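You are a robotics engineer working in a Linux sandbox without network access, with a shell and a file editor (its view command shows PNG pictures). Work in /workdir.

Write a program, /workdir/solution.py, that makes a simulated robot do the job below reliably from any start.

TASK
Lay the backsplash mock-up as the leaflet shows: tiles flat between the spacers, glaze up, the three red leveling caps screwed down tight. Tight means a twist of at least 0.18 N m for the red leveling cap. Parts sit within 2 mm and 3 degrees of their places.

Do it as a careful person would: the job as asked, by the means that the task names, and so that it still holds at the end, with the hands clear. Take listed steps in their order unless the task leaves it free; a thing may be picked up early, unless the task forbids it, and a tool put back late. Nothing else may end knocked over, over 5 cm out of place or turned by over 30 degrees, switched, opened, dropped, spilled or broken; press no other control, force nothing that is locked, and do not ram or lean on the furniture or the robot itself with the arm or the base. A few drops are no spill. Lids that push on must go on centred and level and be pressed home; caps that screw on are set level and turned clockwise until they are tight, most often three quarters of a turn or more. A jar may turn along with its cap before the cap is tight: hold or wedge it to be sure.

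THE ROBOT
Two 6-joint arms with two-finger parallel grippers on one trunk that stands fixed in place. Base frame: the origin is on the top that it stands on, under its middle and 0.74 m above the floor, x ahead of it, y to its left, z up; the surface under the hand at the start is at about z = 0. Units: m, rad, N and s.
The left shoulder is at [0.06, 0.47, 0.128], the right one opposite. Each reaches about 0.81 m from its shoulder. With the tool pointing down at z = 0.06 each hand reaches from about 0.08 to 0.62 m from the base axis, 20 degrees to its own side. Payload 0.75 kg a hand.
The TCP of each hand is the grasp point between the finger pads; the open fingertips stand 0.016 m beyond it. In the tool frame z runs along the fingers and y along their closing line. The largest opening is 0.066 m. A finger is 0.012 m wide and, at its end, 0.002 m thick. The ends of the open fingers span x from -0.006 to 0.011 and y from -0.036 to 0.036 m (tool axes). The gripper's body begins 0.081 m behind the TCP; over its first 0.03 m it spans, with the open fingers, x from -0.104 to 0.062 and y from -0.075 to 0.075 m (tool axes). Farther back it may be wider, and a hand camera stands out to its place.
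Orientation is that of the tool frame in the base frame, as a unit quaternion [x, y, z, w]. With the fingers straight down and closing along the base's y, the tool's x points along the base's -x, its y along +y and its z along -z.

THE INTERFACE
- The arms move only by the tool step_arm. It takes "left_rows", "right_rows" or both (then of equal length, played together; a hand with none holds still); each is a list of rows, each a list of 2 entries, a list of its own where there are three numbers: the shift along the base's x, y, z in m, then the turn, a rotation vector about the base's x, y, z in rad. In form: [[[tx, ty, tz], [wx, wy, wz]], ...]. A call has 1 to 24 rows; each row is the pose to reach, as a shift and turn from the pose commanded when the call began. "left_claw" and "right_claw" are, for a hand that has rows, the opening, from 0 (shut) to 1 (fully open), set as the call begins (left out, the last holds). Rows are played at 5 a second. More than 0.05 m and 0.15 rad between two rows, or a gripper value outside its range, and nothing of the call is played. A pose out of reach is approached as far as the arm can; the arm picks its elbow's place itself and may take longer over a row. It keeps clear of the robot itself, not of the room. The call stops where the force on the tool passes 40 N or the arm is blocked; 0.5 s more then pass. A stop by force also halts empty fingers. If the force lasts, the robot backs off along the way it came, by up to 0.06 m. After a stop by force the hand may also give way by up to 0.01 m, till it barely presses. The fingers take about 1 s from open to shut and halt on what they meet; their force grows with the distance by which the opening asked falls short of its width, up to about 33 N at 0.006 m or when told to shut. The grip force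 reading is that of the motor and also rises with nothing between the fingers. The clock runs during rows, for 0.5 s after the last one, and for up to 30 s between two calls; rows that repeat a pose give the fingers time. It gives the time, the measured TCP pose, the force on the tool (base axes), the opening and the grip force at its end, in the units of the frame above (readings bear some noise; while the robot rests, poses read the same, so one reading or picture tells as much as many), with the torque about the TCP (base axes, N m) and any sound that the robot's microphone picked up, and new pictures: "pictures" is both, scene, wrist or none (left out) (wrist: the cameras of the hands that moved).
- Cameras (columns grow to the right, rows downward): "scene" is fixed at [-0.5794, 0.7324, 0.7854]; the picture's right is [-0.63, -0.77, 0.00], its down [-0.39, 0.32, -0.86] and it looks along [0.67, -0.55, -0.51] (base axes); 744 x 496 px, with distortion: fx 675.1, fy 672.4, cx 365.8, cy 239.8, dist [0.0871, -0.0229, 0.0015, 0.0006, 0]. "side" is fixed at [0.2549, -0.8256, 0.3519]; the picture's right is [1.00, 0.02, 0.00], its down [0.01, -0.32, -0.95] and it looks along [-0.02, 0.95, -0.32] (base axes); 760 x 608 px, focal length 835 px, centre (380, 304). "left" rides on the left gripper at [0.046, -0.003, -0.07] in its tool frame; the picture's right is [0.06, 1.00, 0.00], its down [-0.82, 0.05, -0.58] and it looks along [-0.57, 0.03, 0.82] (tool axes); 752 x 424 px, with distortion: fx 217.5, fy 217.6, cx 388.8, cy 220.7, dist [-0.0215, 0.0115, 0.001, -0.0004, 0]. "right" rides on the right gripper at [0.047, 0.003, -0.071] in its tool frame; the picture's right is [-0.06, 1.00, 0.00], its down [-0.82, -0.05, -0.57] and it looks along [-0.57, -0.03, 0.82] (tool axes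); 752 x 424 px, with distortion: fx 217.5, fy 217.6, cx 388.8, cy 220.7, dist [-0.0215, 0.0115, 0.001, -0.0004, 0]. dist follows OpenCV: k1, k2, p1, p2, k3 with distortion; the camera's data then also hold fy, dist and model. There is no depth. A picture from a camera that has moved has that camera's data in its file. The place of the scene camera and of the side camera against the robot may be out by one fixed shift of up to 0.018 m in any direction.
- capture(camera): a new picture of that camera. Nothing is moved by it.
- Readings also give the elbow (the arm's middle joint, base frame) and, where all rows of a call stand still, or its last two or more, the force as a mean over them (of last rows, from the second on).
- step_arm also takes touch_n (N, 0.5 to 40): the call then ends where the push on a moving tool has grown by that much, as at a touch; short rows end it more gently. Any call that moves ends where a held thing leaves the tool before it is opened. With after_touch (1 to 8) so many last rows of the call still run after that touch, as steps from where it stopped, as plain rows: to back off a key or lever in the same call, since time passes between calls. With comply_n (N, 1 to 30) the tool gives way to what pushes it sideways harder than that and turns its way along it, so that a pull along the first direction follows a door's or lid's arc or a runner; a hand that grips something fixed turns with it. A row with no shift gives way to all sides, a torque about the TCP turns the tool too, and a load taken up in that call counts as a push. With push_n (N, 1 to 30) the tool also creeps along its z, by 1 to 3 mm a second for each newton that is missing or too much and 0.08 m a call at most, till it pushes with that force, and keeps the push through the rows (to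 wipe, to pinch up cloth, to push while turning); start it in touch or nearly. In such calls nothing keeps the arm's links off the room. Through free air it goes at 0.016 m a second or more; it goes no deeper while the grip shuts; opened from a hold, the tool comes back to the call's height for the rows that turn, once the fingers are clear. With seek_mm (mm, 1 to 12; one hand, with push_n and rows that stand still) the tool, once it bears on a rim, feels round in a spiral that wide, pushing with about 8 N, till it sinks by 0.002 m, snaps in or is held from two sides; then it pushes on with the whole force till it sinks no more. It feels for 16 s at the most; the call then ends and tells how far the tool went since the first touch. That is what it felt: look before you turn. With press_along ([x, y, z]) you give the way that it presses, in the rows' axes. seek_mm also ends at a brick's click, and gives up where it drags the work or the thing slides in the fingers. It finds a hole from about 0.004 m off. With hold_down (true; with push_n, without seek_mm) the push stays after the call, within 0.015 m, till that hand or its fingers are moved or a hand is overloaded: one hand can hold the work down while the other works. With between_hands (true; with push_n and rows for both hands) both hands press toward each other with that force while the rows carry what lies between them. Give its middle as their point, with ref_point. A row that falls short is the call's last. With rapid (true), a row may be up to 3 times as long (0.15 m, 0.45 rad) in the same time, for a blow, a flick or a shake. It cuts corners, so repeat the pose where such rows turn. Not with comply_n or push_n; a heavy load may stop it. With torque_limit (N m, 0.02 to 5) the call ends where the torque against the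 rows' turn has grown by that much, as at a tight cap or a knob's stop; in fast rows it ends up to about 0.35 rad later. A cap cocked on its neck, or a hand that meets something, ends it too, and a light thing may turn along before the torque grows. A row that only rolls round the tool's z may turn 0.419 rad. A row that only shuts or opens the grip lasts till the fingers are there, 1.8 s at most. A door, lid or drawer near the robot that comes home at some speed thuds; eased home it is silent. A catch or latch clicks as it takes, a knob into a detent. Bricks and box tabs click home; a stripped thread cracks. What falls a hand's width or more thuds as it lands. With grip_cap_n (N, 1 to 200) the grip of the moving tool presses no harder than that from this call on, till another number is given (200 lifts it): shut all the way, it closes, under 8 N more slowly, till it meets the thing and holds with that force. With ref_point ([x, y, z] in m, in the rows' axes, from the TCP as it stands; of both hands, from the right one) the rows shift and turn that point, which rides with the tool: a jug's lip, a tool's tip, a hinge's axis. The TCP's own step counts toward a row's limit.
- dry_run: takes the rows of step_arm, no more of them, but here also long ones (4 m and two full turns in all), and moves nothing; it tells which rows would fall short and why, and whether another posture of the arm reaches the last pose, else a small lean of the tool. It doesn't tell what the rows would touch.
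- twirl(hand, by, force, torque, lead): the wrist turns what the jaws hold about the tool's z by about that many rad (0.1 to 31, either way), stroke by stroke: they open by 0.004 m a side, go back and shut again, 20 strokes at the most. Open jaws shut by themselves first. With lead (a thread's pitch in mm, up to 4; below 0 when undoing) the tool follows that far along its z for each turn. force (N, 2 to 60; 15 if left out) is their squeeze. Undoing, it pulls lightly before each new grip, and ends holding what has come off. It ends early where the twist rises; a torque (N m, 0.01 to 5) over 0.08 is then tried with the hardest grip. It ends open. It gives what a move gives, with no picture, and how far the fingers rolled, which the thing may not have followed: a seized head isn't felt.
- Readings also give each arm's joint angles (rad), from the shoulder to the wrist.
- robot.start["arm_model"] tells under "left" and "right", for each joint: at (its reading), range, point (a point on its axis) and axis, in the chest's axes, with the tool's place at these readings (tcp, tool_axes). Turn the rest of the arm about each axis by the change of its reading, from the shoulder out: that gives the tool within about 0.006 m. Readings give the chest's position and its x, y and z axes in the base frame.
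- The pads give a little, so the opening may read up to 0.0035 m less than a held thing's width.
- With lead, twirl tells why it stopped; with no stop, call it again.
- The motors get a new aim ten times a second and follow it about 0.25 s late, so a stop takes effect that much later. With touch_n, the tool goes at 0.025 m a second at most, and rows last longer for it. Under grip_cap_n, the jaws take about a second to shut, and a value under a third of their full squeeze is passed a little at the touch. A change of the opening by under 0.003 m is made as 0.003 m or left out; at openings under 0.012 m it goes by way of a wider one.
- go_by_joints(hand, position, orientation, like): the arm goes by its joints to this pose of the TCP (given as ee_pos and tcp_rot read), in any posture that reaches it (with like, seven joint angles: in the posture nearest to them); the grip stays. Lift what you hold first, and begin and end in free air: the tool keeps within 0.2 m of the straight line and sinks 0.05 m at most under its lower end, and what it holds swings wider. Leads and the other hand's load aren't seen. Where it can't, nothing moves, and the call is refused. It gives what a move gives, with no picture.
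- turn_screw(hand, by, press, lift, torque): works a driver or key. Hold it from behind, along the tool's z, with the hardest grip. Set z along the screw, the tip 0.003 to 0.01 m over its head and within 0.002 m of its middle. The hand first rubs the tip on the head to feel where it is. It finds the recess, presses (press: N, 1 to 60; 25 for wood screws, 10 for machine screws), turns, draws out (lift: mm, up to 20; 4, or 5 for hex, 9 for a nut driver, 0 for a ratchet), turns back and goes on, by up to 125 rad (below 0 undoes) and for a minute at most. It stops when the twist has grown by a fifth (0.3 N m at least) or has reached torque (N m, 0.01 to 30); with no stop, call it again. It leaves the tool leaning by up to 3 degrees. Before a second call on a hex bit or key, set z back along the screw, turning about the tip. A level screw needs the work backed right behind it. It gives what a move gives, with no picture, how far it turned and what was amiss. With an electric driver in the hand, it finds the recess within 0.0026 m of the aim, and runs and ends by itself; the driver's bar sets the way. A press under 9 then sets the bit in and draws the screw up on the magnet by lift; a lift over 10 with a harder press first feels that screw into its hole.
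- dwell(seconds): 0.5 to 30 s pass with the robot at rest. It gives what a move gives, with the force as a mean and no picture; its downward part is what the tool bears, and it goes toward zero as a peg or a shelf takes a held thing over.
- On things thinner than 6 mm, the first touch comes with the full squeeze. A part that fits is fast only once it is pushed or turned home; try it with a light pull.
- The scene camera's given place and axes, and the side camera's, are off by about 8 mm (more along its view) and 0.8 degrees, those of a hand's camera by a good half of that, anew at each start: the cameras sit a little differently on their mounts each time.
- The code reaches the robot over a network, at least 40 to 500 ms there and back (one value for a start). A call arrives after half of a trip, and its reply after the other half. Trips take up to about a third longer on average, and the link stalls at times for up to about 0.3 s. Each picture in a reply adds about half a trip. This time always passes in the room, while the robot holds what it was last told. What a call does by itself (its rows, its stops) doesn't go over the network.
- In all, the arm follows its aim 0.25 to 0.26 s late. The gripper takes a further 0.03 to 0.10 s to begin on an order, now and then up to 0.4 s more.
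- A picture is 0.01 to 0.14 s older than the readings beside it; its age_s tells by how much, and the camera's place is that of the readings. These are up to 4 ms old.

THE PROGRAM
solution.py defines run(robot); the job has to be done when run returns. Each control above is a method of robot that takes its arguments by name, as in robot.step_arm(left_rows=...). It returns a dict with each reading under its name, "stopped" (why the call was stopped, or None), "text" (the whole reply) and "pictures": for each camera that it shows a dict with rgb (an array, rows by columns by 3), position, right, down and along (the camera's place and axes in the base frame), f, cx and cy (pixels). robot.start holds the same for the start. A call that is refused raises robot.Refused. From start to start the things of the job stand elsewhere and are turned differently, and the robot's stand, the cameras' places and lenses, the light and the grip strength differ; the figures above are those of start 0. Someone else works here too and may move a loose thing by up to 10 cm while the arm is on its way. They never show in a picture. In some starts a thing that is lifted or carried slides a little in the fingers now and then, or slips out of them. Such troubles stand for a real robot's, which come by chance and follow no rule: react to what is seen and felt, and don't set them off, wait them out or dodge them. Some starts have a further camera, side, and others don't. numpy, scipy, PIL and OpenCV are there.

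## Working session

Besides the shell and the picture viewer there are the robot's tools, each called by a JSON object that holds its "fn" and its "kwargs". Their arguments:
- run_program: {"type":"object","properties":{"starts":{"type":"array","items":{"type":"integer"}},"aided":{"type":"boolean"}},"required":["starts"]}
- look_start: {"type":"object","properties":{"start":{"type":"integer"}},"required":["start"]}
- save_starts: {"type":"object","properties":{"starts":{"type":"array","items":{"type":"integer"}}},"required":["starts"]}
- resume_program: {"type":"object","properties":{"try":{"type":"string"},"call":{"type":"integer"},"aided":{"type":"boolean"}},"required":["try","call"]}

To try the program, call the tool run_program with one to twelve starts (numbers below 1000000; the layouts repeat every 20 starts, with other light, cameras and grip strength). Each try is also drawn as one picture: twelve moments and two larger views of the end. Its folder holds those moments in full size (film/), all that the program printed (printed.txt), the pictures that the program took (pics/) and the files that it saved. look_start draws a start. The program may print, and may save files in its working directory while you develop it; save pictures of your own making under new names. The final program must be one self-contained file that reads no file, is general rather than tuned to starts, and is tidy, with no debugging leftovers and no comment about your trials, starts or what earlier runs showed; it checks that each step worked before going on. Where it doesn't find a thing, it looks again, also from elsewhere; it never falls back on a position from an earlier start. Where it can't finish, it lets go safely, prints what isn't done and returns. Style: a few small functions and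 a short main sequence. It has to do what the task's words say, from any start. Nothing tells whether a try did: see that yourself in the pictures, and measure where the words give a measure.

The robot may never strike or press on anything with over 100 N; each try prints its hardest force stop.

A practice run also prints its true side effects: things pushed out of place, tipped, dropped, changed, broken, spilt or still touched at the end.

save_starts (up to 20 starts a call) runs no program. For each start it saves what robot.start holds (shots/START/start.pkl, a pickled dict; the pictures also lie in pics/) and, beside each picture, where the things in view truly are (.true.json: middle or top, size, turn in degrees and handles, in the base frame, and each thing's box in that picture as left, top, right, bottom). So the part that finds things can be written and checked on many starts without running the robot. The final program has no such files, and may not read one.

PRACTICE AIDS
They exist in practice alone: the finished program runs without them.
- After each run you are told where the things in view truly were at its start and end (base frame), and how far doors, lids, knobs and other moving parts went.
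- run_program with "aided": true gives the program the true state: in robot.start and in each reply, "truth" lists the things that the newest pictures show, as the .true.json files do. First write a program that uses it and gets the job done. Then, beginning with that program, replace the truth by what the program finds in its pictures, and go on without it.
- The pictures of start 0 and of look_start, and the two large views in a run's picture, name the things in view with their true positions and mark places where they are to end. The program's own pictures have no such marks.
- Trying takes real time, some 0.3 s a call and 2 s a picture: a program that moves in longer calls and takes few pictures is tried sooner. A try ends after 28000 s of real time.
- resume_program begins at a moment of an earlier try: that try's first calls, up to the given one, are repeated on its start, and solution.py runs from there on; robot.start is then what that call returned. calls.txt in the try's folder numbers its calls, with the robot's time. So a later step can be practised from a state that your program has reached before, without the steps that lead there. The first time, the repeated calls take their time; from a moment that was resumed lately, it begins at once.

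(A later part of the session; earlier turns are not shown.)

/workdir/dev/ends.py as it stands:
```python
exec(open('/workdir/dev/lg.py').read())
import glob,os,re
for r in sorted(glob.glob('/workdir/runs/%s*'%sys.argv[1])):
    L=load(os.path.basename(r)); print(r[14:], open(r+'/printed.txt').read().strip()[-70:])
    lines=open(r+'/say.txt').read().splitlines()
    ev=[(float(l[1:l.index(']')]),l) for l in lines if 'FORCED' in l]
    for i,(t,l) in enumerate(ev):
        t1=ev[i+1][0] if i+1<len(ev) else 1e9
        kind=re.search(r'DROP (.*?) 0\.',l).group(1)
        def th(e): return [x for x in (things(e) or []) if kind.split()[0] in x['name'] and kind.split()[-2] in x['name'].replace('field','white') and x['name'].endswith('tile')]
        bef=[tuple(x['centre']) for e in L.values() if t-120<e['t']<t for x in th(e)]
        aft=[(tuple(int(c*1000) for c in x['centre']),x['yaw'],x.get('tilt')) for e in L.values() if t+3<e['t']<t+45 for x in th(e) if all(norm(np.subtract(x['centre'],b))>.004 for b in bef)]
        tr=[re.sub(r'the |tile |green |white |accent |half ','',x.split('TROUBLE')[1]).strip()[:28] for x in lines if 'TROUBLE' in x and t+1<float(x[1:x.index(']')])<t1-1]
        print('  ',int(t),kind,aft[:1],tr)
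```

{"fn": "run_program", "kwargs": {"starts": [1040,1041,1042,1045,1046,1047,1048,1049], "aided": true}}

```text
start 1040: the program ran to its end; ended at 1169 s after 640 calls; force stops 0; side effects: none; picture: runs/044_start1040/film.png
truly, at the start (base frame, m): tile backer board middle [0.29, 0.007, 0.032], turned -94.0 degrees; white field tile middle [0.226, 0.373, 0.021], turned -92.0 degrees; white field tile middle [0.222, 0.241, 0.021], turned -92.0 degrees; white field tile middle [0.303, 0.238, 0.021], turned -92.0 degrees; white field tile middle [0.39, 0.367, 0.021], turned -92.0 degrees; green accent tile middle [0.308, 0.37, 0.021], turned -92.0 degrees; green half tile middle [0.337, -0.251, 0.021], turned 140.0 degrees; green half tile middle [0.341, -0.326, 0.021], turned -96.0 degrees; red leveling cap middle [0.269, -0.203, 0.026], turned -96.0 degrees; red leveling cap middle [0.261, -0.274, 0.026], turned -96.0 degrees; red leveling cap middle [0.253, -0.346, 0.026], turned -96.0 degrees; small tile carrier middle [0.306, -0.279, 0.008], turned -96.0 degrees; black accent tile middle [0.385, 0.235, 0.021], turned -92.0 degrees; wide tile carrier middle [0.306, 0.304, 0.008], turned -92.0 degrees; tile leaflet middle [0.56, -0.038, 0.133], turned -86.0 degrees; orange crew t-shirt middle [0.507, -0.418, 0.044], its own corners (two of the hem, then the upper outer ends) [[0.413, -0.425, 0.003], [0.517, -0.399, 0.002], [0.426, -0.546, 0.012], [0.438, -0.358, 0.001]], the middle of its top edge [0.617, -0.449, 0.005], 12% lying open
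truly, at the end (base frame, m): tile backer board middle [0.29, 0.007, 0.032], turned -94.0 degrees; white field tile middle [0.227, 0.373, 0.021], turned -92.0 degrees; white field tile middle [0.349, 0.054, 0.035], turned -93.0 degrees; white field tile middle [0.343, -0.048, 0.035], turned -93.0 degrees; white field tile middle [0.39, 0.367, 0.021], turned -92.0 degrees; green accent tile middle [0.295, 0.007, 0.035], turned -94.0 degrees; green half tile middle [0.3, 0.082, 0.035], turned 86.0 degrees; green half tile middle [0.299, -0.141, 0.024], turned -88.0 degrees; red leveling cap middle [0.267, -0.204, 0.026], turned -96.0 degrees; red leveling cap middle [0.26, -0.275, 0.026], turned -96.0 degrees; red leveling cap middle [0.253, -0.347, 0.026], turned -96.0 degrees; small tile carrier middle [0.305, -0.28, 0.008], turned -96.0 degrees; wide tile carrier middle [0.306, 0.304, 0.008], turned -92.0 degrees; black accent tile middle [0.385, 0.235, 0.021], turned -92.0 degrees; orange crew t-shirt middle [0.507, -0.418, 0.044], its own corners (two of the hem, then the upper outer ends) [[0.413, -0.425, 0.003], [0.517, -0.399, 0.002], [0.426, -0.546, 0.012], [0.438, -0.358, 0.001]], the middle of its top edge [0.617, -0.449, 0.005], 12% lying open; tile leaflet middle [0.56, -0.038, 0.133], turned -86.0 degrees
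Not done: green half tile, white tile, white tile, leveling cap, leveling cap, leveling cap - no loose green half tile is to be seen within reach

start 1041: the program ran to its end; ended at 1517 s after 809 calls; force stops 0; side effects: none; picture: runs/044_start1041/film.png
truly, at the start (base frame, m): tile backer board middle [0.329, 0.011, 0.032], turned -93.0 degrees; white field tile middle [0.268, 0.366, 0.021], turned -90.0 degrees; white field tile middle [0.268, 0.234, 0.021], turned -90.0 degrees; white field tile middle [0.35, 0.234, 0.021], turned -90.0 degrees; white field tile middle [0.432, 0.366, 0.021], turned -90.0 degrees; green accent tile middle [0.35, 0.366, 0.021], turned -90.0 degrees; green half tile middle [0.374, -0.253, 0.021], turned -97.0 degrees; green half tile middle [0.364, -0.339, 0.021], turned -97.0 degrees; red leveling cap middle [0.293, -0.215, 0.026], turned -97.0 degrees; red leveling cap middle [0.284, -0.286, 0.026], turned -97.0 degrees; red leveling cap middle [0.276, -0.357, 0.026], turned -97.0 degrees; small tile carrier middle [0.329, -0.291, 0.008], turned -97.0 degrees; black accent tile middle [0.432, 0.234, 0.021], turned -90.0 degrees; wide tile carrier middle [0.35, 0.3, 0.008], turned -90.0 degrees; tile leaflet middle [0.583, 0.024, 0.133], turned -90.0 degrees; orange crew t-shirt middle [0.557, -0.418, 0.044], its own corners (two of the hem, then the upper outer ends) [[0.463, -0.425, 0.003], [0.567, -0.399, 0.002], [0.476, -0.546, 0.012], [0.488, -0.358, 0.001]], the middle of its top edge [0.667, -0.449, 0.005], 12% lying open
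truly, at the end (base frame, m): tile backer board middle [0.329, 0.011, 0.032], turned -93.0 degrees; white field tile middle [0.285, 0.065, 0.035], turned -93.0 degrees; white field tile middle [0.387, 0.059, 0.035], turned -92.0 degrees; white field tile middle [0.382, -0.043, 0.035], turned -93.0 degrees; white field tile middle [0.28, -0.038, 0.035], turned -93.0 degrees; green accent tile middle [0.334, 0.011, 0.035], turned -92.0 degrees; green half tile middle [0.337, 0.088, 0.035], turned 87.0 degrees; green half tile middle [0.33, -0.065, 0.035], turned 176.0 degrees; red leveling cap middle [0.294, -0.216, 0.026], turned -97.0 degrees; red leveling cap middle [0.285, -0.287, 0.026], turned -97.0 degrees; red leveling cap middle [0.276, -0.358, 0.026], turned -97.0 degrees; small tile carrier middle [0.329, -0.293, 0.008], turned -97.0 degrees; wide tile carrier middle [0.35, 0.3, 0.008], turned -90.0 degrees; black accent tile middle [0.433, 0.234, 0.021], turned -90.0 degrees; orange crew t-shirt middle [0.557, -0.418, 0.044], its own corners (two of the hem, then the upper outer ends) [[0.463, -0.425, 0.003], [0.567, -0.399, 0.002], [0.476, -0.546, 0.012], [0.488, -0.358, 0.001]], the middle of its top edge [0.667, -0.449, 0.005], 12% lying open; tile leaflet middle [0.583, 0.024, 0.133], turned -90.0 degrees

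start 1042: the program ran to its end; ended at 1593 s after 833 calls; force stops 0; side effects: none; picture: runs/044_start1042/film.png
truly, at the start (base frame, m): tile backer board middle [0.317, -0.005, 0.032], turned 176.0 degrees; white field tile middle [0.277, 0.362, 0.021], turned -91.0 degrees; white field tile middle [0.275, 0.23, 0.021], turned -91.0 degrees; white field tile middle [0.357, 0.229, 0.021], turned -91.0 degrees; white field tile middle [0.441, 0.361, 0.021], turned -91.0 degrees; green accent tile middle [0.359, 0.361, 0.021], turned -91.0 degrees; green half tile middle [0.376, -0.229, 0.021], turned -86.0 degrees; green half tile middle [0.382, -0.315, 0.021], turned -86.0 degrees; red leveling cap middle [0.289, -0.206, 0.026], turned -86.0 degrees; red leveling cap middle [0.294, -0.278, 0.026], turned -86.0 degrees; red leveling cap middle [0.28, -0.364, 0.026], turned 78.0 degrees; black accent tile middle [0.439, 0.229, 0.021], turned -91.0 degrees; small tile carrier middle [0.339, -0.275, 0.008], turned -86.0 degrees; wide tile carrier middle [0.358, 0.295, 0.008], turned -91.0 degrees; tile leaflet middle [0.609, 0.056, 0.133], turned -88.0 degrees; orange crew t-shirt middle [0.557, -0.418, 0.044], its own corners (two of the hem, then the upper outer ends) [[0.463, -0.425, 0.003], [0.567, -0.399, 0.002], [0.476, -0.546, 0.012], [0.488, -0.358, 0.001]], the middle of its top edge [0.667, -0.449, 0.005], 12% lying open
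truly, at the end (base frame, m): tile backer board middle [0.317, -0.005, 0.032], turned 176.0 degrees; white field tile middle [0.371, 0.037, 0.035], turned -4.0 degrees; white field tile middle [0.364, -0.064, 0.035], turned -4.0 degrees; white field tile middle [0.262, -0.057, 0.035], turned -4.0 degrees; white field tile middle [0.424, 0.137, 0.005], turned 5.0 degrees; green accent tile middle [0.317, -0.01, 0.035], turned -4.0 degrees; green half tile middle [0.393, -0.016, 0.035], turned 176.0 degrees; green half tile middle [0.241, -0.004, 0.035], turned -95.0 degrees; red leveling cap middle [0.289, -0.206, 0.026], turned -86.0 degrees; red leveling cap middle [0.294, -0.278, 0.026], turned -86.0 degrees; red leveling cap middle [0.28, -0.364, 0.026], turned 78.0 degrees; small tile carrier middle [0.339, -0.275, 0.008], turned -86.0 degrees; wide tile carrier middle [0.357, 0.296, 0.008], turned -91.0 degrees; black accent tile middle [0.436, 0.234, 0.021], turned -89.0 degrees; orange crew t-shirt middle [0.557, -0.418, 0.044], its own corners (two of the hem, then the upper outer ends) [[0.463, -0.425, 0.003], [0.567, -0.399, 0.002], [0.476, -0.546, 0.012], [0.488, -0.358, 0.001]], the middle of its top edge [0.667, -0.449, 0.005], 12% lying open; tile leaflet middle [0.609, 0.056, 0.133], turned -88.0 degrees
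Not done: white tile, leveling cap, leveling cap, leveling cap - no loose white tile is to be seen within reach

start 1045: the program ran to its end; ended at 1115 s after 666 calls; force stops 0; side effects: none; picture: runs/044_start1045/film.png
truly, at the start (base frame, m): tile backer board middle [0.295, -0.005, 0.032], turned 169.0 degrees; white field tile middle [0.276, 0.366, 0.021], turned -90.0 degrees; white field tile middle [0.276, 0.234, 0.021], turned -90.0 degrees; white field tile middle [0.358, 0.234, 0.021], turned -90.0 degrees; white field tile middle [0.44, 0.367, 0.021], turned -90.0 degrees; green accent tile middle [0.358, 0.366, 0.021], turned -90.0 degrees; green half tile middle [0.352, -0.262, 0.021], turned -80.0 degrees; green half tile middle [0.376, -0.335, 0.021], turned -151.0 degrees; red leveling cap middle [0.263, -0.249, 0.026], turned -80.0 degrees; red leveling cap middle [0.286, -0.302, 0.026], turned 159.0 degrees; red leveling cap middle [0.289, -0.39, 0.026], turned -80.0 degrees; black accent tile middle [0.44, 0.235, 0.021], turned -90.0 degrees; wide tile carrier middle [0.358, 0.3, 0.008], turned -90.0 degrees; tile leaflet middle [0.601, 0.023, 0.133], turned -88.0 degrees; small tile carrier middle [0.32, -0.312, 0.008], turned -80.0 degrees; orange crew t-shirt middle [0.557, -0.418, 0.044], its own corners (two of the hem, then the upper outer ends) [[0.463, -0.425, 0.003], [0.567, -0.399, 0.002], [0.476, -0.546, 0.012], [0.488, -0.358, 0.001]], the middle of its top edge [0.667, -0.449, 0.005], 12% lying open
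truly, at the end (base frame, m): tile backer board middle [0.295, -0.005, 0.032], turned 169.0 degrees; white field tile middle [0.354, 0.03, 0.035], turned -11.0 degrees; white field tile middle [0.234, -0.05, 0.035], turned -11.0 degrees; white field tile middle [0.334, -0.07, 0.035], turned 169.0 degrees; white field tile middle [0.254, 0.05, 0.035], turned 169.0 degrees; green accent tile middle [0.294, -0.01, 0.035], turned 169.0 degrees; green half tile middle [0.369, -0.025, 0.035], turned 79.0 degrees; green half tile middle [0.219, 0.004, 0.035], turned 169.0 degrees; red leveling cap middle [0.263, -0.249, 0.026], turned -80.0 degrees; red leveling cap middle [0.286, -0.302, 0.026], turned 159.0 degrees; red leveling cap middle [0.289, -0.391, 0.026], turned -80.0 degrees; small tile carrier middle [0.32, -0.312, 0.008], turned -80.0 degrees; wide tile carrier middle [0.363, 0.3, 0.008], turned -90.0 degrees; black accent tile middle [0.445, 0.234, 0.021], turned -90.0 degrees; orange crew t-shirt middle [0.557, -0.418, 0.044], its own corners (two of the hem, then the upper outer ends) [[0.463, -0.425, 0.003], [0.567, -0.399, 0.002], [0.476, -0.546, 0.012], [0.488, -0.358, 0.001]], the middle of its top edge [0.667, -0.449, 0.005], 12% lying open; tile leaflet middle [0.601, 0.023, 0.133], turned -88.0 degrees

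start 1046: the program ran to its end; ended at 835 s after 461 calls; force stops 0; side effects: none; picture: runs/044_start1046/film.png
truly, at the start (base frame, m): tile backer board middle [0.324, -0.01, 0.032], turned -91.0 degrees; white field tile middle [0.268, 0.366, 0.021], turned -90.0 degrees; white field tile middle [0.268, 0.234, 0.021], turned -90.0 degrees; white field tile middle [0.35, 0.234, 0.021], turned -90.0 degrees; white field tile middle [0.432, 0.366, 0.021], turned -90.0 degrees; green accent tile middle [0.35, 0.366, 0.021], turned -90.0 degrees; green half tile middle [0.368, -0.25, 0.021], turned -85.0 degrees; green half tile middle [0.376, -0.336, 0.021], turned -85.0 degrees; red leveling cap middle [0.288, -0.218, 0.026], turned -75.0 degrees; red leveling cap middle [0.287, -0.301, 0.026], turned -85.0 degrees; red leveling cap middle [0.283, -0.391, 0.026], turned -138.0 degrees; small tile carrier middle [0.332, -0.297, 0.008], turned -85.0 degrees; black accent tile middle [0.432, 0.234, 0.021], turned -90.0 degrees; tile leaflet middle [0.593, 0.007, 0.133], turned -88.0 degrees; wide tile carrier middle [0.35, 0.3, 0.008], turned -90.0 degrees; orange crew t-shirt middle [0.557, -0.418, 0.044], its own corners (two of the hem, then the upper outer ends) [[0.463, -0.425, 0.003], [0.567, -0.399, 0.002], [0.476, -0.546, 0.012], [0.488, -0.358, 0.001]], the middle of its top edge [0.667, -0.449, 0.005], 12% lying open
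truly, at the end (base frame, m): tile backer board middle [0.324, -0.01, 0.032], turned -91.0 degrees; white field tile middle [0.268, 0.366, 0.021], turned -90.0 degrees; white field tile middle [0.379, -0.062, 0.035], turned -91.0 degrees; white field tile middle [0.381, 0.04, 0.035], turned -91.0 degrees; white field tile middle [0.432, 0.366, 0.021], turned -90.0 degrees; green accent tile middle [0.377, 0.151, 0.017], turned -1.0 degrees; green half tile middle [0.368, -0.25, 0.021], turned -85.0 degrees; green half tile middle [0.376, -0.336, 0.021], turned -85.0 degrees; red leveling cap middle [0.288, -0.218, 0.026], turned -75.0 degrees; red leveling cap middle [0.287, -0.301, 0.026], turned -85.0 degrees; red leveling cap middle [0.283, -0.391, 0.026], turned -138.0 degrees; small tile carrier middle [0.332, -0.297, 0.008], turned -85.0 degrees; wide tile carrier middle [0.35, 0.3, 0.008], turned -90.0 degrees; black accent tile middle [0.432, 0.234, 0.021], turned -90.0 degrees; orange crew t-shirt middle [0.557, -0.418, 0.044], its own corners (two of the hem, then the upper outer ends) [[0.463, -0.425, 0.003], [0.567, -0.399, 0.002], [0.476, -0.546, 0.012], [0.488, -0.358, 0.001]], the middle of its top edge [0.667, -0.449, 0.005], 12% lying open
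Not done: green accent tile, green half tile, green half tile, white tile, white tile, leveling cap, leveling cap, leveling cap - no loose green accent tile is to be seen within reach

start 1047: the program ran to its end; ended at 972 s after 614 calls; force stops 0; side effects: none; picture: runs/044_start1047/film.png
truly, at the start (base frame, m): tile backer board middle [0.298, -0.008, 0.032], turned 173.0 degrees; white field tile middle [0.271, 0.366, 0.021], turned -93.0 degrees; white field tile middle [0.264, 0.234, 0.021], turned -93.0 degrees; white field tile middle [0.346, 0.23, 0.021], turned -93.0 degrees; white field tile middle [0.435, 0.357, 0.021], turned -93.0 degrees; green accent tile middle [0.353, 0.362, 0.021], turned -93.0 degrees; green half tile middle [0.384, -0.225, 0.021], turned -81.0 degrees; green half tile middle [0.397, -0.31, 0.021], turned -81.0 degrees; red leveling cap middle [0.296, -0.21, 0.026], turned -81.0 degrees; red leveling cap middle [0.317, -0.265, 0.026], turned 4.0 degrees; red leveling cap middle [0.318, -0.352, 0.026], turned -81.0 degrees; black accent tile middle [0.428, 0.226, 0.021], turned -93.0 degrees; small tile carrier middle [0.351, -0.274, 0.008], turned -81.0 degrees; wide tile carrier middle [0.349, 0.296, 0.008], turned -93.0 degrees; tile leaflet middle [0.596, -0.025, 0.133], turned -88.0 degrees; orange crew t-shirt middle [0.557, -0.418, 0.044], its own corners (two of the hem, then the upper outer ends) [[0.463, -0.425, 0.003], [0.567, -0.399, 0.002], [0.476, -0.546, 0.012], [0.488, -0.358, 0.001]], the middle of its top edge [0.667, -0.449, 0.005], 12% lying open
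truly, at the end (base frame, m): tile backer board middle [0.298, -0.008, 0.032], turned 173.0 degrees; white field tile middle [0.253, 0.044, 0.035], turned 173.0 degrees; white field tile middle [0.24, -0.058, 0.035], turned -7.0 degrees; white field tile middle [0.341, -0.07, 0.035], turned 173.0 degrees; white field tile middle [0.354, 0.031, 0.035], turned 173.0 degrees; green accent tile middle [0.296, -0.014, 0.035], turned 173.0 degrees; green half tile middle [0.373, -0.023, 0.035], turned -97.0 degrees; green half tile middle [0.221, -0.004, 0.035], turned 172.0 degrees; red leveling cap middle [0.296, -0.21, 0.026], turned -81.0 degrees; red leveling cap middle [0.317, -0.265, 0.026], turned 4.0 degrees; red leveling cap middle [0.318, -0.352, 0.026], turned -81.0 degrees; small tile carrier middle [0.351, -0.274, 0.008], turned -81.0 degrees; wide tile carrier middle [0.347, 0.295, 0.008], turned -92.0 degrees; black accent tile middle [0.431, 0.226, 0.021], turned -88.0 degrees; orange crew t-shirt middle [0.557, -0.418, 0.044], its own corners (two of the hem, then the upper outer ends) [[0.463, -0.425, 0.003], [0.567, -0.399, 0.002], [0.476, -0.546, 0.012], [0.488, -0.358, 0.001]], the middle of its top edge [0.667, -0.449, 0.005], 12% lying open; tile leaflet middle [0.596, -0.025, 0.133], turned -88.0 degrees

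start 1048: the program ran to its end; ended at 1125 s after 705 calls; force stops 0; side effects: none; picture: runs/044_start1048/film.png
truly, at the start (base frame, m): tile backer board middle [0.311, 0.004, 0.032], turned -168.0 degrees; white field tile middle [0.27, 0.364, 0.021], turned -87.0 degrees; white field tile middle [0.277, 0.232, 0.021], turned -87.0 degrees; white field tile middle [0.359, 0.237, 0.021], turned -87.0 degrees; white field tile middle [0.433, 0.374, 0.021], turned -87.0 degrees; green accent tile middle [0.351, 0.369, 0.021], turned -87.0 degrees; green half tile middle [0.379, -0.231, 0.021], turned -105.0 degrees; green half tile middle [0.376, -0.321, 0.021], turned -81.0 degrees; red leveling cap middle [0.274, -0.22, 0.026], turned -81.0 degrees; red leveling cap middle [0.285, -0.292, 0.026], turned -81.0 degrees; red leveling cap middle [0.297, -0.363, 0.026], turned -81.0 degrees; black accent tile middle [0.441, 0.242, 0.021], turned -87.0 degrees; small tile carrier middle [0.33, -0.285, 0.008], turned -81.0 degrees; wide tile carrier middle [0.355, 0.303, 0.008], turned -87.0 degrees; tile leaflet middle [0.605, -0.016, 0.133], turned -88.0 degrees; orange crew t-shirt middle [0.557, -0.418, 0.044], its own corners (two of the hem, then the upper outer ends) [[0.463, -0.425, 0.003], [0.567, -0.399, 0.002], [0.476, -0.546, 0.012], [0.488, -0.358, 0.001]], the middle of its top edge [0.667, -0.449, 0.005], 12% lying open
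truly, at the end (base frame, m): tile backer board middle [0.311, 0.004, 0.032], turned -168.0 degrees; white field tile middle [0.273, -0.061, 0.035], turned -168.0 degrees; white field tile middle [0.372, -0.039, 0.035], turned -168.0 degrees; white field tile middle [0.252, 0.039, 0.035], turned 12.0 degrees; white field tile middle [0.351, 0.06, 0.035], turned 13.0 degrees; green accent tile middle [0.312, 0.0, 0.035], turned 12.0 degrees; green half tile middle [0.387, 0.015, 0.035], turned 13.0 degrees; green half tile middle [0.238, -0.017, 0.035], turned -78.0 degrees; red leveling cap middle [0.274, -0.22, 0.026], turned -81.0 degrees; red leveling cap middle [0.285, -0.292, 0.026], turned -81.0 degrees; red leveling cap middle [0.297, -0.363, 0.026], turned -81.0 degrees; small tile carrier middle [0.33, -0.285, 0.008], turned -81.0 degrees; wide tile carrier middle [0.359, 0.303, 0.008], turned -86.0 degrees; black accent tile middle [0.445, 0.242, 0.021], turned -86.0 degrees; orange crew t-shirt middle [0.557, -0.418, 0.044], its own corners (two of the hem, then the upper outer ends) [[0.463, -0.425, 0.003], [0.567, -0.399, 0.002], [0.476, -0.546, 0.012], [0.488, -0.358, 0.001]], the middle of its top edge [0.667, -0.449, 0.005], 12% lying open; tile leaflet middle [0.605, -0.016, 0.133], turned -88.0 degrees

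start 1049: the program ran to its end; ended at 1290 s after 707 calls; force stops 0; side effects: none; picture: runs/044_start1049/film.png
truly, at the start (base frame, m): tile backer board middle [0.325, 0.018, 0.032], turned -90.0 degrees; white field tile middle [0.282, 0.373, 0.021], turned -92.0 degrees; white field tile middle [0.276, 0.241, 0.021], turned -92.0 degrees; white field tile middle [0.358, 0.238, 0.021], turned -92.0 degrees; white field tile middle [0.446, 0.366, 0.021], turned -92.0 degrees; green accent tile middle [0.364, 0.37, 0.021], turned -92.0 degrees; green half tile middle [0.396, -0.229, 0.021], turned 136.0 degrees; green half tile middle [0.385, -0.33, 0.021], turned -88.0 degrees; red leveling cap middle [0.31, -0.208, 0.026], turned -86.0 degrees; red leveling cap middle [0.3, -0.271, 0.026], turned -113.0 degrees; red leveling cap middle [0.301, -0.362, 0.026], turned -88.0 degrees; small tile carrier middle [0.344, -0.288, 0.008], turned -88.0 degrees; black accent tile middle [0.44, 0.234, 0.021], turned -92.0 degrees; wide tile carrier middle [0.361, 0.304, 0.008], turned -92.0 degrees; tile leaflet middle [0.623, 0.041, 0.133], turned -90.0 degrees; orange crew t-shirt middle [0.557, -0.418, 0.044], its own corners (two of the hem, then the upper outer ends) [[0.463, -0.425, 0.003], [0.567, -0.399, 0.002], [0.476, -0.546, 0.012], [0.488, -0.358, 0.001]], the middle of its top edge [0.667, -0.449, 0.005], 12% lying open
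truly, at the end (base frame, m): tile backer board middle [0.325, 0.018, 0.032], turned -90.0 degrees; white field tile middle [0.28, 0.069, 0.035], turned -90.0 degrees; white field tile middle [0.381, 0.069, 0.035], turned -90.0 degrees; white field tile middle [0.381, -0.033, 0.035], turned -90.0 degrees; white field tile middle [0.279, -0.032, 0.035], turned -90.0 degrees; green accent tile middle [0.33, 0.018, 0.035], turned -90.0 degrees; green half tile middle [0.331, 0.094, 0.035], turned -90.0 degrees; green half tile middle [0.33, -0.058, 0.035], turned 90.0 degrees; red leveling cap middle [0.309, -0.21, 0.026], turned -87.0 degrees; red leveling cap middle [0.299, -0.272, 0.026], turned -114.0 degrees; red leveling cap middle [0.299, -0.363, 0.026], turned -88.0 degrees; small tile carrier middle [0.342, -0.29, 0.008], turned -88.0 degrees; wide tile carrier middle [0.361, 0.303, 0.008], turned -92.0 degrees; black accent tile middle [0.44, 0.234, 0.021], turned -92.0 degrees; orange crew t-shirt middle [0.557, -0.418, 0.044], its own corners (two of the hem, then the upper outer ends) [[0.463, -0.425, 0.003], [0.567, -0.399, 0.002], [0.476, -0.546, 0.012], [0.488, -0.358, 0.001]], the middle of its top edge [0.667, -0.449, 0.005], 12% lying open; tile leaflet middle [0.623, 0.041, 0.133], turned -90.0 degrees
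```

```bash
cd /workdir && python dev/ends.py 044
```

```text
044_start1040 ap, leveling cap - no loose green half tile is to be seen within reach
   57 white tile [((298, 199, 20), -88.0, 17)] []
   229 white tile [((247, 211, 21), -92.0, 1)] []
   378 green accent tile [((310, 348, 21), -87.0, 0)] []
   508 green half tile [((321, -190, 14), 90.0, 0)] ['does not come up with hand']
   762 green half tile [((299, -141, 24), -88.0, 90)] ['no loose is to be seen withi', 'no loose is to be seen withi', 'no loose is to be seen withi', 'no loose is to be seen withi', 'no loose is to be seen withi']
044_start1041 
   61 white tile [((301, 98, 54), -72.0, 23)] ['left arm was stopped: stoppe', 'does not come up with hand']
   384 white tile [((284, 218, 21), -91.0, 0)] []
   536 green accent tile [((345, 85, 43), -43.0, 5)] ['does not come up with hand']
   746 green half tile [((339, -157, 24), -156.0, 44)] ['does not come up with hand']
   1046 green half tile [((343, -208, 18), -134.0, 8)] []
   1219 white tile [((382, 210, 26), -41.0, 10)] []
   1389 white tile [((295, 218, 21), -49.0, 0)] []
044_start1042 ing cap, leveling cap - no loose white tile is to be seen within reach
   54 white tile [((282, 211, 21), -66.0, 0)] []
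   253 white tile [((282, 76, 39), 5.0, 8)] ['is not in fingers']
   498 green accent tile [((352, 243, 21), 49.0, 0)] []
   634 green half tile [((402, -51, 45), 18.0, 0)] []
   788 green half tile [((366, -269, 18), -91.0, 9)] []
   951 white tile [((424, 137, 5), 5.0, 0)] ['no loose is to be seen withi', 'no loose is to be seen withi', 'no loose is to be seen withi', 'no loose is to be seen withi', 'no loose is to be seen withi', 'no loose is to be seen withi']
044_start1045 
   52 white tile [((322, 159, 11), 17.0, 10)] []
   238 white tile [((278, 162, 13), -23.0, 17)] []
   396 green accent tile [((312, 125, 26), 45.0, 24)] []
   521 green half tile [((365, -191, 14), -115.0, 17)] []
   679 green half tile [((357, -308, 21), -149.0, 0)] []
   841 white tile [((321, 251, 19), -11.0, 10)] []
   1002 white tile [((358, 249, 21), 44.0, 0)] []
044_start1046 , leveling cap - no loose green accent tile is to be seen within reach
   53 white tile [((273, 202, 21), -85.0, 0)] []
   249 white tile [((368, 182, 17), -83.0, 14)] []
   408 green accent tile [((377, 151, 17), -1.0, 33)] ['rows must be a list of 1 to ', 'no loose is to be seen withi', 'no loose is to be seen withi', 'no loose is to be seen withi', 'no loose is to be seen withi']
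044_start1047 
   52 white tile [((264, 97, 36), 30.0, 8)] []
   231 white tile [((252, 6, 56), 9.0, 53)] []
   364 green accent tile [((301, 97, 36), 44.0, 8)] []
   480 green half tile [((380, -165, 14), -136.0, 0)] []
   646 green half tile [((248, -29, 45), -126.0, 0)] []
   774 white tile [((359, 186, 20), 90.0, 17)] []
   882 white tile [((265, 173, 15), 23.0, 15)] []
044_start1048 
   52 white tile [((239, 146, 11), 33.0, 8)] []
   240 white tile [((235, 199, 14), 71.0, 20)] []
   428 green accent tile [((332, 267, 30), -34.0, 12)] []
   554 green half tile [((302, -137, 5), -167.0, 0)] []
   736 green half tile [((302, -163, 11), -120.0, 11)] []
   860 white tile [((433, 345, 21), -97.0, 0)] []
   1017 white tile [((266, 87, 38), 39.0, 8)] []
044_start1049 
   56 white tile [((356, 221, 21), -86.0, 0)] []
   293 white tile [((361, 120, 40), -86.0, 0)] []
   460 green accent tile [((366, 323, 21), -84.0, 0)] []
   606 green half tile [((364, -151, 5), -5.0, 0)] []
   798 green half tile [((372, -286, 21), -120.0, 0)] []
   976 white tile [((386, 184, 28), -51.0, 15)] []
   1144 white tile [((295, 267, 21), -64.0, 7)] []
```

```bash
cd /workdir && for s in 1040 1042 1046; do echo == $s; n=$(grep -n "FORCED" runs/044_start$s/say.txt | tail -1 | cut -d: -f1); tail -n +$n runs/044_start$s/say.txt | grep -v heading | grep -v ' board ' | cut -c1-190 | head -50; done
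```

```text
== 1040
[762] FORCED DROP green half tile 0.7456847513535558 [ 306.6 -132.7  107.7  146.0 -104.5  144.4]
[762] TROUBLE forced drop
[794]  #109 c477 green half tile [287.8  -9.8  44.3  -0.1   0.2  42.7] d [-4.3 -2.8 -1.7  0.1  0.2 -2.3] h25 0.20
[800]  #110 c479 green half tile [289.8  32.3  47.7   0.4  -0.2  17.5] d [-3.8  1.4  1.7  0.3 -0.3 -2.5] h27 0.22
[808]  #111 c482 green half tile [295.9  -3.8  50.0  -0.1  -0.2  50.0] d [ 1.3  1.9  4.0 -0.2 -0.1  0.0] h26 0.21
[814]  #112 c485 green half tile [ 303.2 -136.5   22.8   -0.2   -0.1   72.2] d [-2.2 -0.6 -1.2 -0.2  0.1  2.2] h38 0.31
[820]  #113 c487 green half tile [291.7  -8.5  24.1  -0.7  -0.3  65.7] d [-1.8  4.4  0.1 -0.6  0.4  0.7] h23 0.22
[825]  #114 c489 green half tile [ 440.3 -392.5   44.2   -0.3   -0.2   52.0] d [-2.0 -0.2 -1.8 -0.3  0.1  2.0] h43 0.35
[830]  #115 c491 green half tile [ 296.5 -137.9   23.7   -0.0    0.1   55.0] d [-0.0  0.2 -0.3  0.1  0.1  0.0] h22 0.18
[836]  #116 c493 green half tile [293.7  -2.8  48.4  -0.0   0.2  51.0] d [1.3 1.0 2.4 0.1 0.1 1.0] h28 0.23
[836]  #116 c493 green half tile [222.9 355.6  21.5  -0.3  -0.3  88.1] d [-3.2 -0.2  6.5 -0.4  0.3  8.1] h93 0.84
[841]  #117 c495 green half tile [302.5  20.2  23.4  -0.3  -0.0  45.8] d [-3.2  3.7 -0.6 -0.2  0.2  0.8] h22 0.18
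[841] TROUBLE no loose green half tile is to be seen within reach
[872]  #122 c512 green half tile [288.1 -10.8  48.1   0.1  -0.1  45.1] d [-2.8 -1.7  2.1  0.0 -0.1  0.1] h34 0.27
[872]  #122 c512 green half tile [596.2   0.9  10.8  -1.0   1.8  55.2] d [ 2.1  0.9 -4.2  0.9  1.8  0.2] h65 0.53
[879]  #123 c514 green half tile [291.5  37.6  47.5   0.2   0.0  32.8] d [-1.1  0.8  1.5  0.1 -0.1 -2.2] h21 0.17
[887]  #124 c517 green half tile [289.8  -7.6  46.1   0.0  -0.0  51.1] d [-3.5  4.1  0.1 -0.0 -0.0  1.1] h26 0.21
[895]  #125 c520 green half tile [ 301.7 -135.0   22.9    0.1   -0.2   69.0] d [ 0.7 -0.7 -1.1 -0.1 -0.1 -1.0] h28 0.23
[895] leaning found [ 567.3 -166.7   21.5    1.2   20.7  100.2]
[900]  #126 c522 green half tile [296.1  -9.4  23.4  -0.3  -0.2  67.0] d [-0.8  0.1 -0.6 -0.4  0.2  2.0] h21 0.18
[906]  #127 c524 green half tile [ 440.2 -392.8   45.6   -0.9    0.8   56.7] d [-4.1 -1.6 -0.4  0.1  1.2  1.7] h42 0.34
[912]  #128 c526 green half tile [ 300.8 -138.8   29.7   -0.2    0.1   49.5] d [ 0.4  5.6  5.7  0.0  0.2 -0.5] h20 0.16
[918]  #129 c528 green half tile [294.5  -2.7  48.4  -0.2  -0.3  48.7] d [-0.1  0.4  2.4 -0.3 -0.1 -1.3] h30 0.24
[918]  #129 c528 green half tile [221.9 356.0  22.1  -0.3  -0.3  88.0] d [-3.0  0.8  7.1 -0.4  0.3  8.0] h93 0.75
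[923]  #130 c530 green half tile [303.6  19.6  22.8  -0.1  -0.0  45.8] d [-2.8  2.5 -1.2 -0.1  0.1  0.8] h20 0.17
[923] TROUBLE no loose green half tile is to be seen within reach
[952]  #135 c547 green half tile [ 301.6 -137.5   22.6   -0.2   -0.1   75.2] d [-1.7 -3.5 -1.4 -0.2  0.1  5.2] h33 0.27
[952] leaning found [ 586.4 -161.1   10.2    0.1   28.7  102.1]
[958]  #136 c549 green half tile [291.6  -8.9  24.5   0.1  -0.6  65.4] d [-2.3  4.3  0.5 -0.5 -0.4  0.4] h20 0.20
[964]  #137 c551 green half tile [ 438.7 -391.8   43.1   -0.1    0.1   55.1] d [-2.2  0.2 -2.9  0.0  0.1  0.1] h48 0.39
[970]  #138 c553 green half tile [ 297.2 -138.0   27.1    0.2   -0.0   55.3] d [ 0.3 -0.5  3.1  0.1 -0.2  0.3] h19 0.16
[978]  #139 c555 green half tile [288.3 -10.0  48.0   0.0   0.1  48.2] d [ 0.2  4.0  2.0  0.1  0.0 -1.8] h29 0.24
[978] leaning found [ 556.2 -145.5   28.4   -6.6   21.8   86.9]
[983]  #140 c557 green half tile [291.8  30.6  48.1   0.6  -0.3  30.3] d [-0.2 -2.5  2.1  0.4 -0.5  0.3] h22 0.18
[991]  #141 c560 green half tile [294.7  -3.7  49.5   0.1  -0.1  51.8] d [ 0.6  0.9  3.5  0.0 -0.1  1.8] h25 0.21
[997]  #142 c562 green half tile [294.9  -3.6  48.1  -0.3  -0.0  50.4] d [ 1.5  1.5  2.1 -0.2  0.2  0.4] h29 0.24
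[997]  #142 c562 green half tile [222.6 356.0  22.7  -0.0  -0.3  88.1] d [-4.9  0.1  7.7 -0.3 -0.0  8.1] h93 0.83
[1002]  #143 c564 green half tile [306.9  21.7  21.3  -0.2  -0.5  44.0] d [ 1.1  1.7 -2.7 -0.5 -0.2 -1.0] h17 0.14
[1002] TROUBLE no loose green half tile is to be seen within reach
[1031]  #148 c581 green half tile [287.5 -11.2  44.2   0.0   0.0  44.0] d [-1.5 -1.5 -1.8  0.0 -0.0 -1.0] h25 0.21
[1031]  #148 c581 green half tile [595.9   2.8   9.6  -2.0   1.7  55.8] d [ 1.5  0.3 -5.4  0.3  2.6  0.8] h67 0.54
[1031] leaning found [ 569.7 -146.9   22.6   -4.8   28.2   84.9]
[1036]  #149 c583 green half tile [289.7  28.4  48.1   0.2   1.1  32.1] d [ 0.1 -1.6  2.1  0.8  0.7 -2.9] h26 0.21
[1044]  #150 c586 green half tile [296.1  -4.2  49.7  -0.2  -0.1  51.2] d [ 1.1  1.4  3.7 -0.1  0.1  1.2] h25 0.20
[1052]  #151 c589 green half tile [ 301.9 -137.4   21.3   -0.1   -0.1   72.9] d [-1.5 -1.7 -2.7 -0.1  0.0  2.9] h35 0.29
[1057]  #152 c591 green half tile [290.4  -9.4  24.5   0.2  -0.4  66.6] d [-3.2  5.3  0.5 -0.3 -0.4  1.6] h25 0.23
[1063]  #153 c593 green half tile [ 303.9 -135.7   23.7    0.1   -0.3   30.3] d [ 1.1 -3.7 -0.3 -0.1 -0.3  0.3] h16 0.19
[1069]  #154 c595 green half tile [ 296.4 -140.6   26.4    0.0    1.2   52.7] d [-2.3 -1.3  2.4  1.0  0.7 -2.3] h20 0.16
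[1069]  #154 c595 green half tile [ 294.8 -165.1   47.5   -1.1   -2.8   87.6] d [ 1.8 -2.8  1.5 -3.0  0.6  7.6] h67 0.54
[1075]  #155 c597 green half tile [296.0  -3.3  46.5  -0.2  -0.3  48.8] d [ 2.4  0.8  0.5 -0.4 -0.0 -1.2] h30 0.24
== 1042
[951] FORCED DROP white tile 0.7081969364048699 [ 377.7  140.8  105.0 -140.5 -112.2 -141.4]
[951] TROUBLE forced drop
[982]  #129 c582 white tile [367.5  37.1  35.8  -0.2  -0.2 175.3] d [ -7.0  -1.5 -10.2   0.1   0.2   5.3] h147 0.77
[982]  #129 c582 white tile [ 415.4  133.1   22.1   -2.0    2.7 -175.4] d [-15.8  -7.0 -23.9   2.2  -2.5   9.6] h171 0.99
[982]  #129 c582 white tile [238.3 -29.2  45.6   1.0   0.6  84.9] d [ 1.9 -3.5 -0.4  0.7 -0.9 -0.1] h153 0.87
[982]  #129 c582 white tile [553.8  95.4  45.8   0.2   1.8  69.4] d [ 3.9 -0.7 -0.2  1.8  0.6  4.4] h113 0.59
[982]  #129 c582 white tile [421.8 135.5  12.3  -0.1   0.4   5.1] d [ 1.8 -0.5 -2.7 -0.1  0.4  5.1] h179 1.00
[982] leaning found [429.5 137.5   5.9   1.9   3.7   6.0]
[988]  #130 c584 white tile [415.5 137.1  18.2   0.7   1.7   5.5] d [ 21.9  -1.8 -27.8   0.8   1.6   0.5] h192 1.00
[988]  #130 c584 white tile [270.3 354.1  29.7   1.8   1.9  90.6] d [ 12.4  -6.1 -16.3   1.5  -2.1  -9.4] h184 0.96
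[988]  #130 c584 white tile [481.2 203.8  50.5  -0.8  -1.2  92.0] d [-1.7  0.3  4.5 -1.3  0.7  7.0] h112 0.59
[988]  #130 c584 white tile [235.5  29.4  51.8  -1.8  -0.5  85.8] d [ 3.2 -0.2  5.8 -0.7  1.8  0.8] h130 0.68
[988]  #130 c584 white tile [418.5 137.0  14.4  -0.3   0.7   5.5] d [ 2.8  1.9 -0.6 -0.2  0.8  0.5] h192 1.00
[988]  #130 c584 white tile [223.4 -23.8   9.6  -1.3  -0.4 175.4] d [-2.8  5.0 -5.4  1.2  0.5  0.4] h100 0.52
[988]  #130 c584 white tile [231.0  82.9  -6.1   3.5   0.4  -3.6] d [ -2.6  -3.7 -21.1   3.5   0.0  -8.6] h137 0.72
[988] leaning found [424.4 137.3  11.8  -1.1   4.9   5.0]
[988] leaning found [276.1 374.0  12.1  -2.0  -1.0  89.3]
[997]  #131 c587 white tile [391.0 -66.2  44.1  -0.4  -1.3 175.3] d [-2.7 -2.3 -1.9  0.2  1.3  5.3] h144 0.75
[1005]  #132 c590 white tile [273.3 359.3  25.2  -0.2  -0.3  89.8] d [-0.9  0.1  1.2 -0.3  0.1  4.8] h192 1.00
[1005] pick left white tile 0.0
[1012]  #133 c593 white tile [276.1 360.1  24.2   0.2  -0.9 -89.1] d [-0.8  2.8 -1.0  0.6  0.4  1.1] h192 1.00
[1015]  #134 c596 white tile [275.9 360.8  23.7   0.4  -0.8 -88.6] d [-0.7 -0.2 -0.6 -0.1  0.2  0.4] h192 1.00
[1020] miss [ 0.0 -0.0  0.0]
[1021] shut 47.1
[1024]  #135 c603 white tile [276.3 360.3  38.3   0.1  -1.3 -89.3] d [-0.1  0.1 -0.8 -0.1  0.1 -0.4] h181 0.94
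[1024]  #135 c603 white tile [276.3 360.3  38.3   0.1  -1.3 -89.4] d [-0.1  0.1 -0.8 -0.1  0.1 -0.4] h179 0.93
[1024] hold [-0.1 -0.1 -0.8 -0.0 -0.0 -0.2] 47.1 
[1032]  #136 c607 white tile [374.6  39.6  97.7   0.7  -0.4  -3.6] d [-0.2 -0.1 -0.1  0.6 -0.2  0.3] h166 0.87
[1032]  #136 c607 white tile [374.6  39.6  97.7   0.7  -0.4  -3.7] d [-0.2 -0.1 -0.1  0.6 -0.2  0.3] h168 0.88
[1032] hold [-0.4  0.2 -1.0  0.6  0.2  0.2] 47.1 
[1034]  #137 c609 white tile [374.6  41.2  79.2   0.2   0.1  -3.7] d [-0.1 -0.1  0.1 -0.2  0.1 -0.1] h168 0.88
[1034]  #137 c609 white tile [374.6  41.2  79.2   0.2   0.1  -3.7] d [-0.1 -0.1  0.1 -0.2  0.1 -0.1] h168 0.88
[1034] hold [-0.4  0.2 -0.9  0.4  0.1  0.1] 47.1 
[1037] lower 1.57486135680191 [-52.4 -53.5  28.2   0.5  -0.3 180.0]
[1042] lower 0.08992030368564048 [-53.9 -53.9  18.5   0.1  -0.0 180.0]
[1052]    true [0.1 0.6 0.0] 0.0 0
[1058]    true [0.1 0.6 0.0] 0.0 0
[1058]  #139 c623 white tile [ 0.5  0.3 -0.1  0.1 -0.2  0.0] d [ 0.5  0.3 -0.1  0.1 -0.2  0.0] h348 0.91
[1058]  #139 c623 white tile [ 0.5  0.3 -0.0  0.2 -0.3  0.0] d [ 0.5  0.3 -4.0  0.2 -0.3  0.0] h346 0.91
[1058]  #139 c623 white tile [ 0.4  0.3 -0.1  0.0 -0.0  0.0] d [ 0.4  0.3 -0.1  0.0 -0.0  0.0] h348 0.91
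[1058] free [ 0.5  0.3 -0.1  0.1 -0.2  0.0] 0.91 tight [ 0.4  0.3 -0.1  0.0 -0.0  0.0] 0.91
[1058] misfit [ 0.4  0.3 -0.1  0.0 -0.0  0.0] 0.91
[1058] ===== white tile [ 51.0 -51.0] [492.8 569.8]
[1058] SNAP 623
[1064]  #140 c626 white tile [525.9 226.5  25.6   0.4   0.1  50.6] d [-0.6 -0.2  1.6  0.4 -0.2  0.6] h59 0.31
[1064]  #140 c626 white tile [509.9 212.8  26.9  -3.7   0.6  88.8] d [ 4.3 -1.4  2.9 -0.1  3.8  8.8] h98 0.51
[1064]  #140 c626 white tile [289.2 358.3  19.1   0.7  -1.2   2.1] d [ 4.8 -2.6  7.1  0.5 -1.3 -7.9] h103 0.54
[1064]  #140 c626 white tile [366.3 173.2  11.6  -0.2  -0.4  -0.0] d [-0.4  1.5 -0.4 -0.2 -0.4 -5.0] h79 0.56
[1070]  #141 c628 white tile [421.3 136.8  14.8   0.4   0.5   5.3] d [-0.4 -5.1 -9.2  0.5  0.4 -4.7] h138 1.00
[1070]  #141 c628 white tile [354.8  90.2  31.8  -2.2  -1.0 176.1] d [ 2.3 -4.9  7.8  2.1  1.2  1.1] h126 0.66
== 1046
[408] FORCED DROP green accent tile 0.6637866135705642 [ 334.8  138.7  107.7 -136.4  115.9  139.7]
[408] TROUBLE forced drop
[441]  #57 c268 green accent tile [ 333.8 -328.5   46.8    0.8   -0.8   51.4] d [-0.3 -1.0  0.8 -0.2 -1.2 -3.6] h22 0.13
[448]  #58 c271 green accent tile [369.7 156.2  33.1  -0.4   0.7   2.1] d [  9.9  -2.8 -12.9  -0.4   0.7  -2.9] h78 0.41
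[448]  #58 c271 green accent tile [410.7 227.0  51.2   1.7   4.6  92.2] d [-7.0 -0.7  5.2  4.6 -1.7  2.2] h146 0.76
[448]  #58 c271 green accent tile [382.1 157.3  11.8  -0.4  -0.3  -0.4] d [ 0.3 -0.8 -3.2 -0.5 -0.3 -5.4] h151 0.79
[448] leaning found [389.2 160.3   6.7 -30.7   1.3  -0.8]
[453]  #59 c273 green accent tile [586.9  32.7  34.9  -0.4  -0.1  44.2] d [  1.3   9.2 -11.1  -0.4   0.2   4.2] h57 0.30
[453]  #59 c273 green accent tile [366.9 158.1  50.0  -0.3   2.3  -0.7] d [  3.0   8.3   4.0   0.1   2.3 -10.7] h79 0.64
[458]  #60 c275 green accent tile [266.9 368.8  23.9   0.8   0.4  90.4] d [ 1.0  0.4 -0.1  0.3 -0.8 -4.6] h192 1.00
[458]  #60 c275 green accent tile [430.6 237.8  25.5  -0.1  -0.3  90.2] d [ 0.8 -0.6  1.5 -0.3  0.1  0.2] h118 0.62
[458]  #60 c275 green accent tile [266.9 368.7  24.5   0.4   0.7  90.4] d [  5.7  -2.9 -21.5   0.7  -0.4   0.4] h192 1.00
[458]  #60 c275 green accent tile [417.6 244.5  44.0  -0.5   4.1  90.0] d [ 3.5 -3.6 -2.0  4.1  0.5  0.0] h145 0.76
[458]  #60 c275 green accent tile [435.6 235.2  18.5   0.3  -1.9  90.4] d [ 0.2  2.4  6.5 -1.9 -0.3  0.4] h118 0.62
[463]  #61 c277 green accent tile [376.8 157.3  26.7  -0.5  -1.9  -0.2] d [ 4.0 -0.3  2.7 -0.7 -1.8 -5.2] h155 0.96
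[463]  #61 c277 green accent tile [431.9 236.8  23.2   0.0   0.7  90.1] d [ 0.8 -1.9 -0.8  0.7 -0.0  0.1] h148 0.77
[463]  #61 c277 green accent tile [376.3 159.6  33.2   2.5  -2.5   0.1] d [  7.3  -6.7 -12.8   2.0  -2.8  -9.9] h152 0.95
[463]  #61 c277 green accent tile [431.4 236.8  24.1   0.7   0.7  90.5] d [ -3.9 -11.2 -21.9   0.7  -0.8  -4.5] h148 0.77
[463]  #61 c277 green accent tile [377.0 156.7  24.9  -1.4  -1.9  -0.2] d [ 0.1  3.1 12.9 -1.6 -1.7 -5.2] h156 0.97
[463]  #61 c277 green accent tile [432.1 236.8  22.7  -0.2   0.7  90.0] d [ 0.8  5.9 10.7  0.7  0.2  0.0] h148 0.77
[463] leaning found [376.5 156.4  16.4 -36.8  -1.9 179.9]
[468]  #62 c279 green accent tile [266.7 368.2  25.3  -0.0  -0.1  90.1] d [ 0.2  1.3  1.3 -0.1  0.0  0.1] h192 1.00
[468]  #62 c279 green accent tile [266.4 368.2  26.1  -0.6   0.2  89.9] d [  2.2  -6.4 -19.9   0.2   0.6  -0.1] h192 1.00
[468]  #62 c279 green accent tile [412.0 246.1  45.6   0.1   2.4  90.1] d [ 3.2 -6.1 -0.4  2.4 -0.3 -4.9] h124 0.66
[473]  #63 c281 green accent tile [267.8 365.6  23.5  -0.2   0.2  90.4] d [-0.4  0.2 -0.5  0.2  0.2  0.4] h192 1.00
[473]  #63 c281 green accent tile [431.7 366.6  25.2   0.1  -0.0  90.1] d [ 0.6  0.3  1.2 -0.0 -0.1  0.1] h192 1.00
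[473]  #63 c281 green accent tile [267.8 365.6  23.8   0.0   0.3  90.4] d [ -2.4  -1.8 -22.2   0.3  -0.0   0.4] h192 1.00
[473]  #63 c281 green accent tile [419.3 372.4  44.7  -0.5   5.3  89.8] d [ 2.4 -1.3 -1.3  5.3  0.5 -0.2] h190 0.99
[473] leaning found [345.4 170.7  49.3  30.0  -3.8 100.8]
[473] pick left green accent tile 0.0
[482]  #64 c284 green accent tile [348.9 184.9  53.5  30.6  -5.0 -85.4] d [-13.7   5.6  -3.7   1.1   0.5  -5.6] h70 0.37
[482] leaning [377.1 167.4  11.6 -40.7  -5.4 179.5] 145.97088925043744 0.7447494349512114 plain 70.53286667664847 0.3673586806075441
[482] pick left green accent tile 0.0
[491]  #65 c289 green accent tile [ 381.6  154.6   25.7  -37.8   -6.6 -177.5] d [-6.1 18.5  2.0 -3.0  1.1  2.9] h192 1.00
[495]  #66 c293 green accent tile [ 381.7  154.8   25.5  -35.9   -6.1 -177.8] d [-0.0 -0.3 -0.0 -1.9 -0.4 -0.1] h191 0.99
[500] miss [ 3.5  6.4 37.9]
[506] pick left green accent tile 3.5
[513] TROUBLE the rows must be a list of 1 to 24 entries
[550]  #73 c331 green accent tile [ 325.9 -329.6   46.7   -0.6    0.3   58.6] d [-5.7  4.8  0.7 -0.1  0.7  3.6] h21 0.11
[558]  #74 c334 green accent tile [374.3 145.4  40.2   0.4   0.2  -0.3] d [  4.2  -1.2  -5.8   0.4   0.1 -10.3] h84 0.63
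[558]  #74 c334 green accent tile [423.5 221.5  43.3   0.8   3.2  90.9] d [-2.5 -7.5 -2.7  3.2 -0.8  0.9] h149 0.78
[558]  #74 c334 green accent tile [390.6 141.0   9.0   0.6  -0.5  -0.5] d [-0.6  0.3 -6.0  0.5 -0.5 -5.5] h89 0.66
[558] leaning found [390.7 143.8  14.5 -26.5   4.0  -1.2]
[563]  #75 c336 green accent tile [377.8 143.6  33.2  -0.4  -0.1   2.0] d [  7.7  -1.8 -12.8  -0.4  -0.1  -3.0] h76 0.40
[563]  #75 c336 green accent tile [417.7 213.7  51.6   2.4   5.3  92.2] d [-7.4  0.4  5.6  5.1 -2.9 -2.8] h142 0.74
[563]  #75 c336 green accent tile [387.1 144.1  13.7  -0.4  -0.3  -0.7] d [ 1.1 -2.1 -1.3 -0.5 -0.2 -5.7] h147 0.77
[563] leaning found [396.8 147.9   2.9 -32.2   0.4 179.7]
[567]  #76 c338 green accent tile [387.2 142.1  15.9   0.3  -1.0  -0.8] d [ 3.6 -3.3 -8.1  0.2 -1.0 -5.8] h148 0.77
[567]  #76 c338 green accent tile [422.8 219.2  47.4   0.6   5.1  90.7] d [-3.8 -2.8  1.4  5.1 -0.6  0.7] h147 0.77
[567]  #76 c338 green accent tile [387.8 141.9  14.4  -0.6  -0.5  -0.8] d [-1.8 -1.6  2.4 -0.6 -0.4 -5.8] h150 0.79
```

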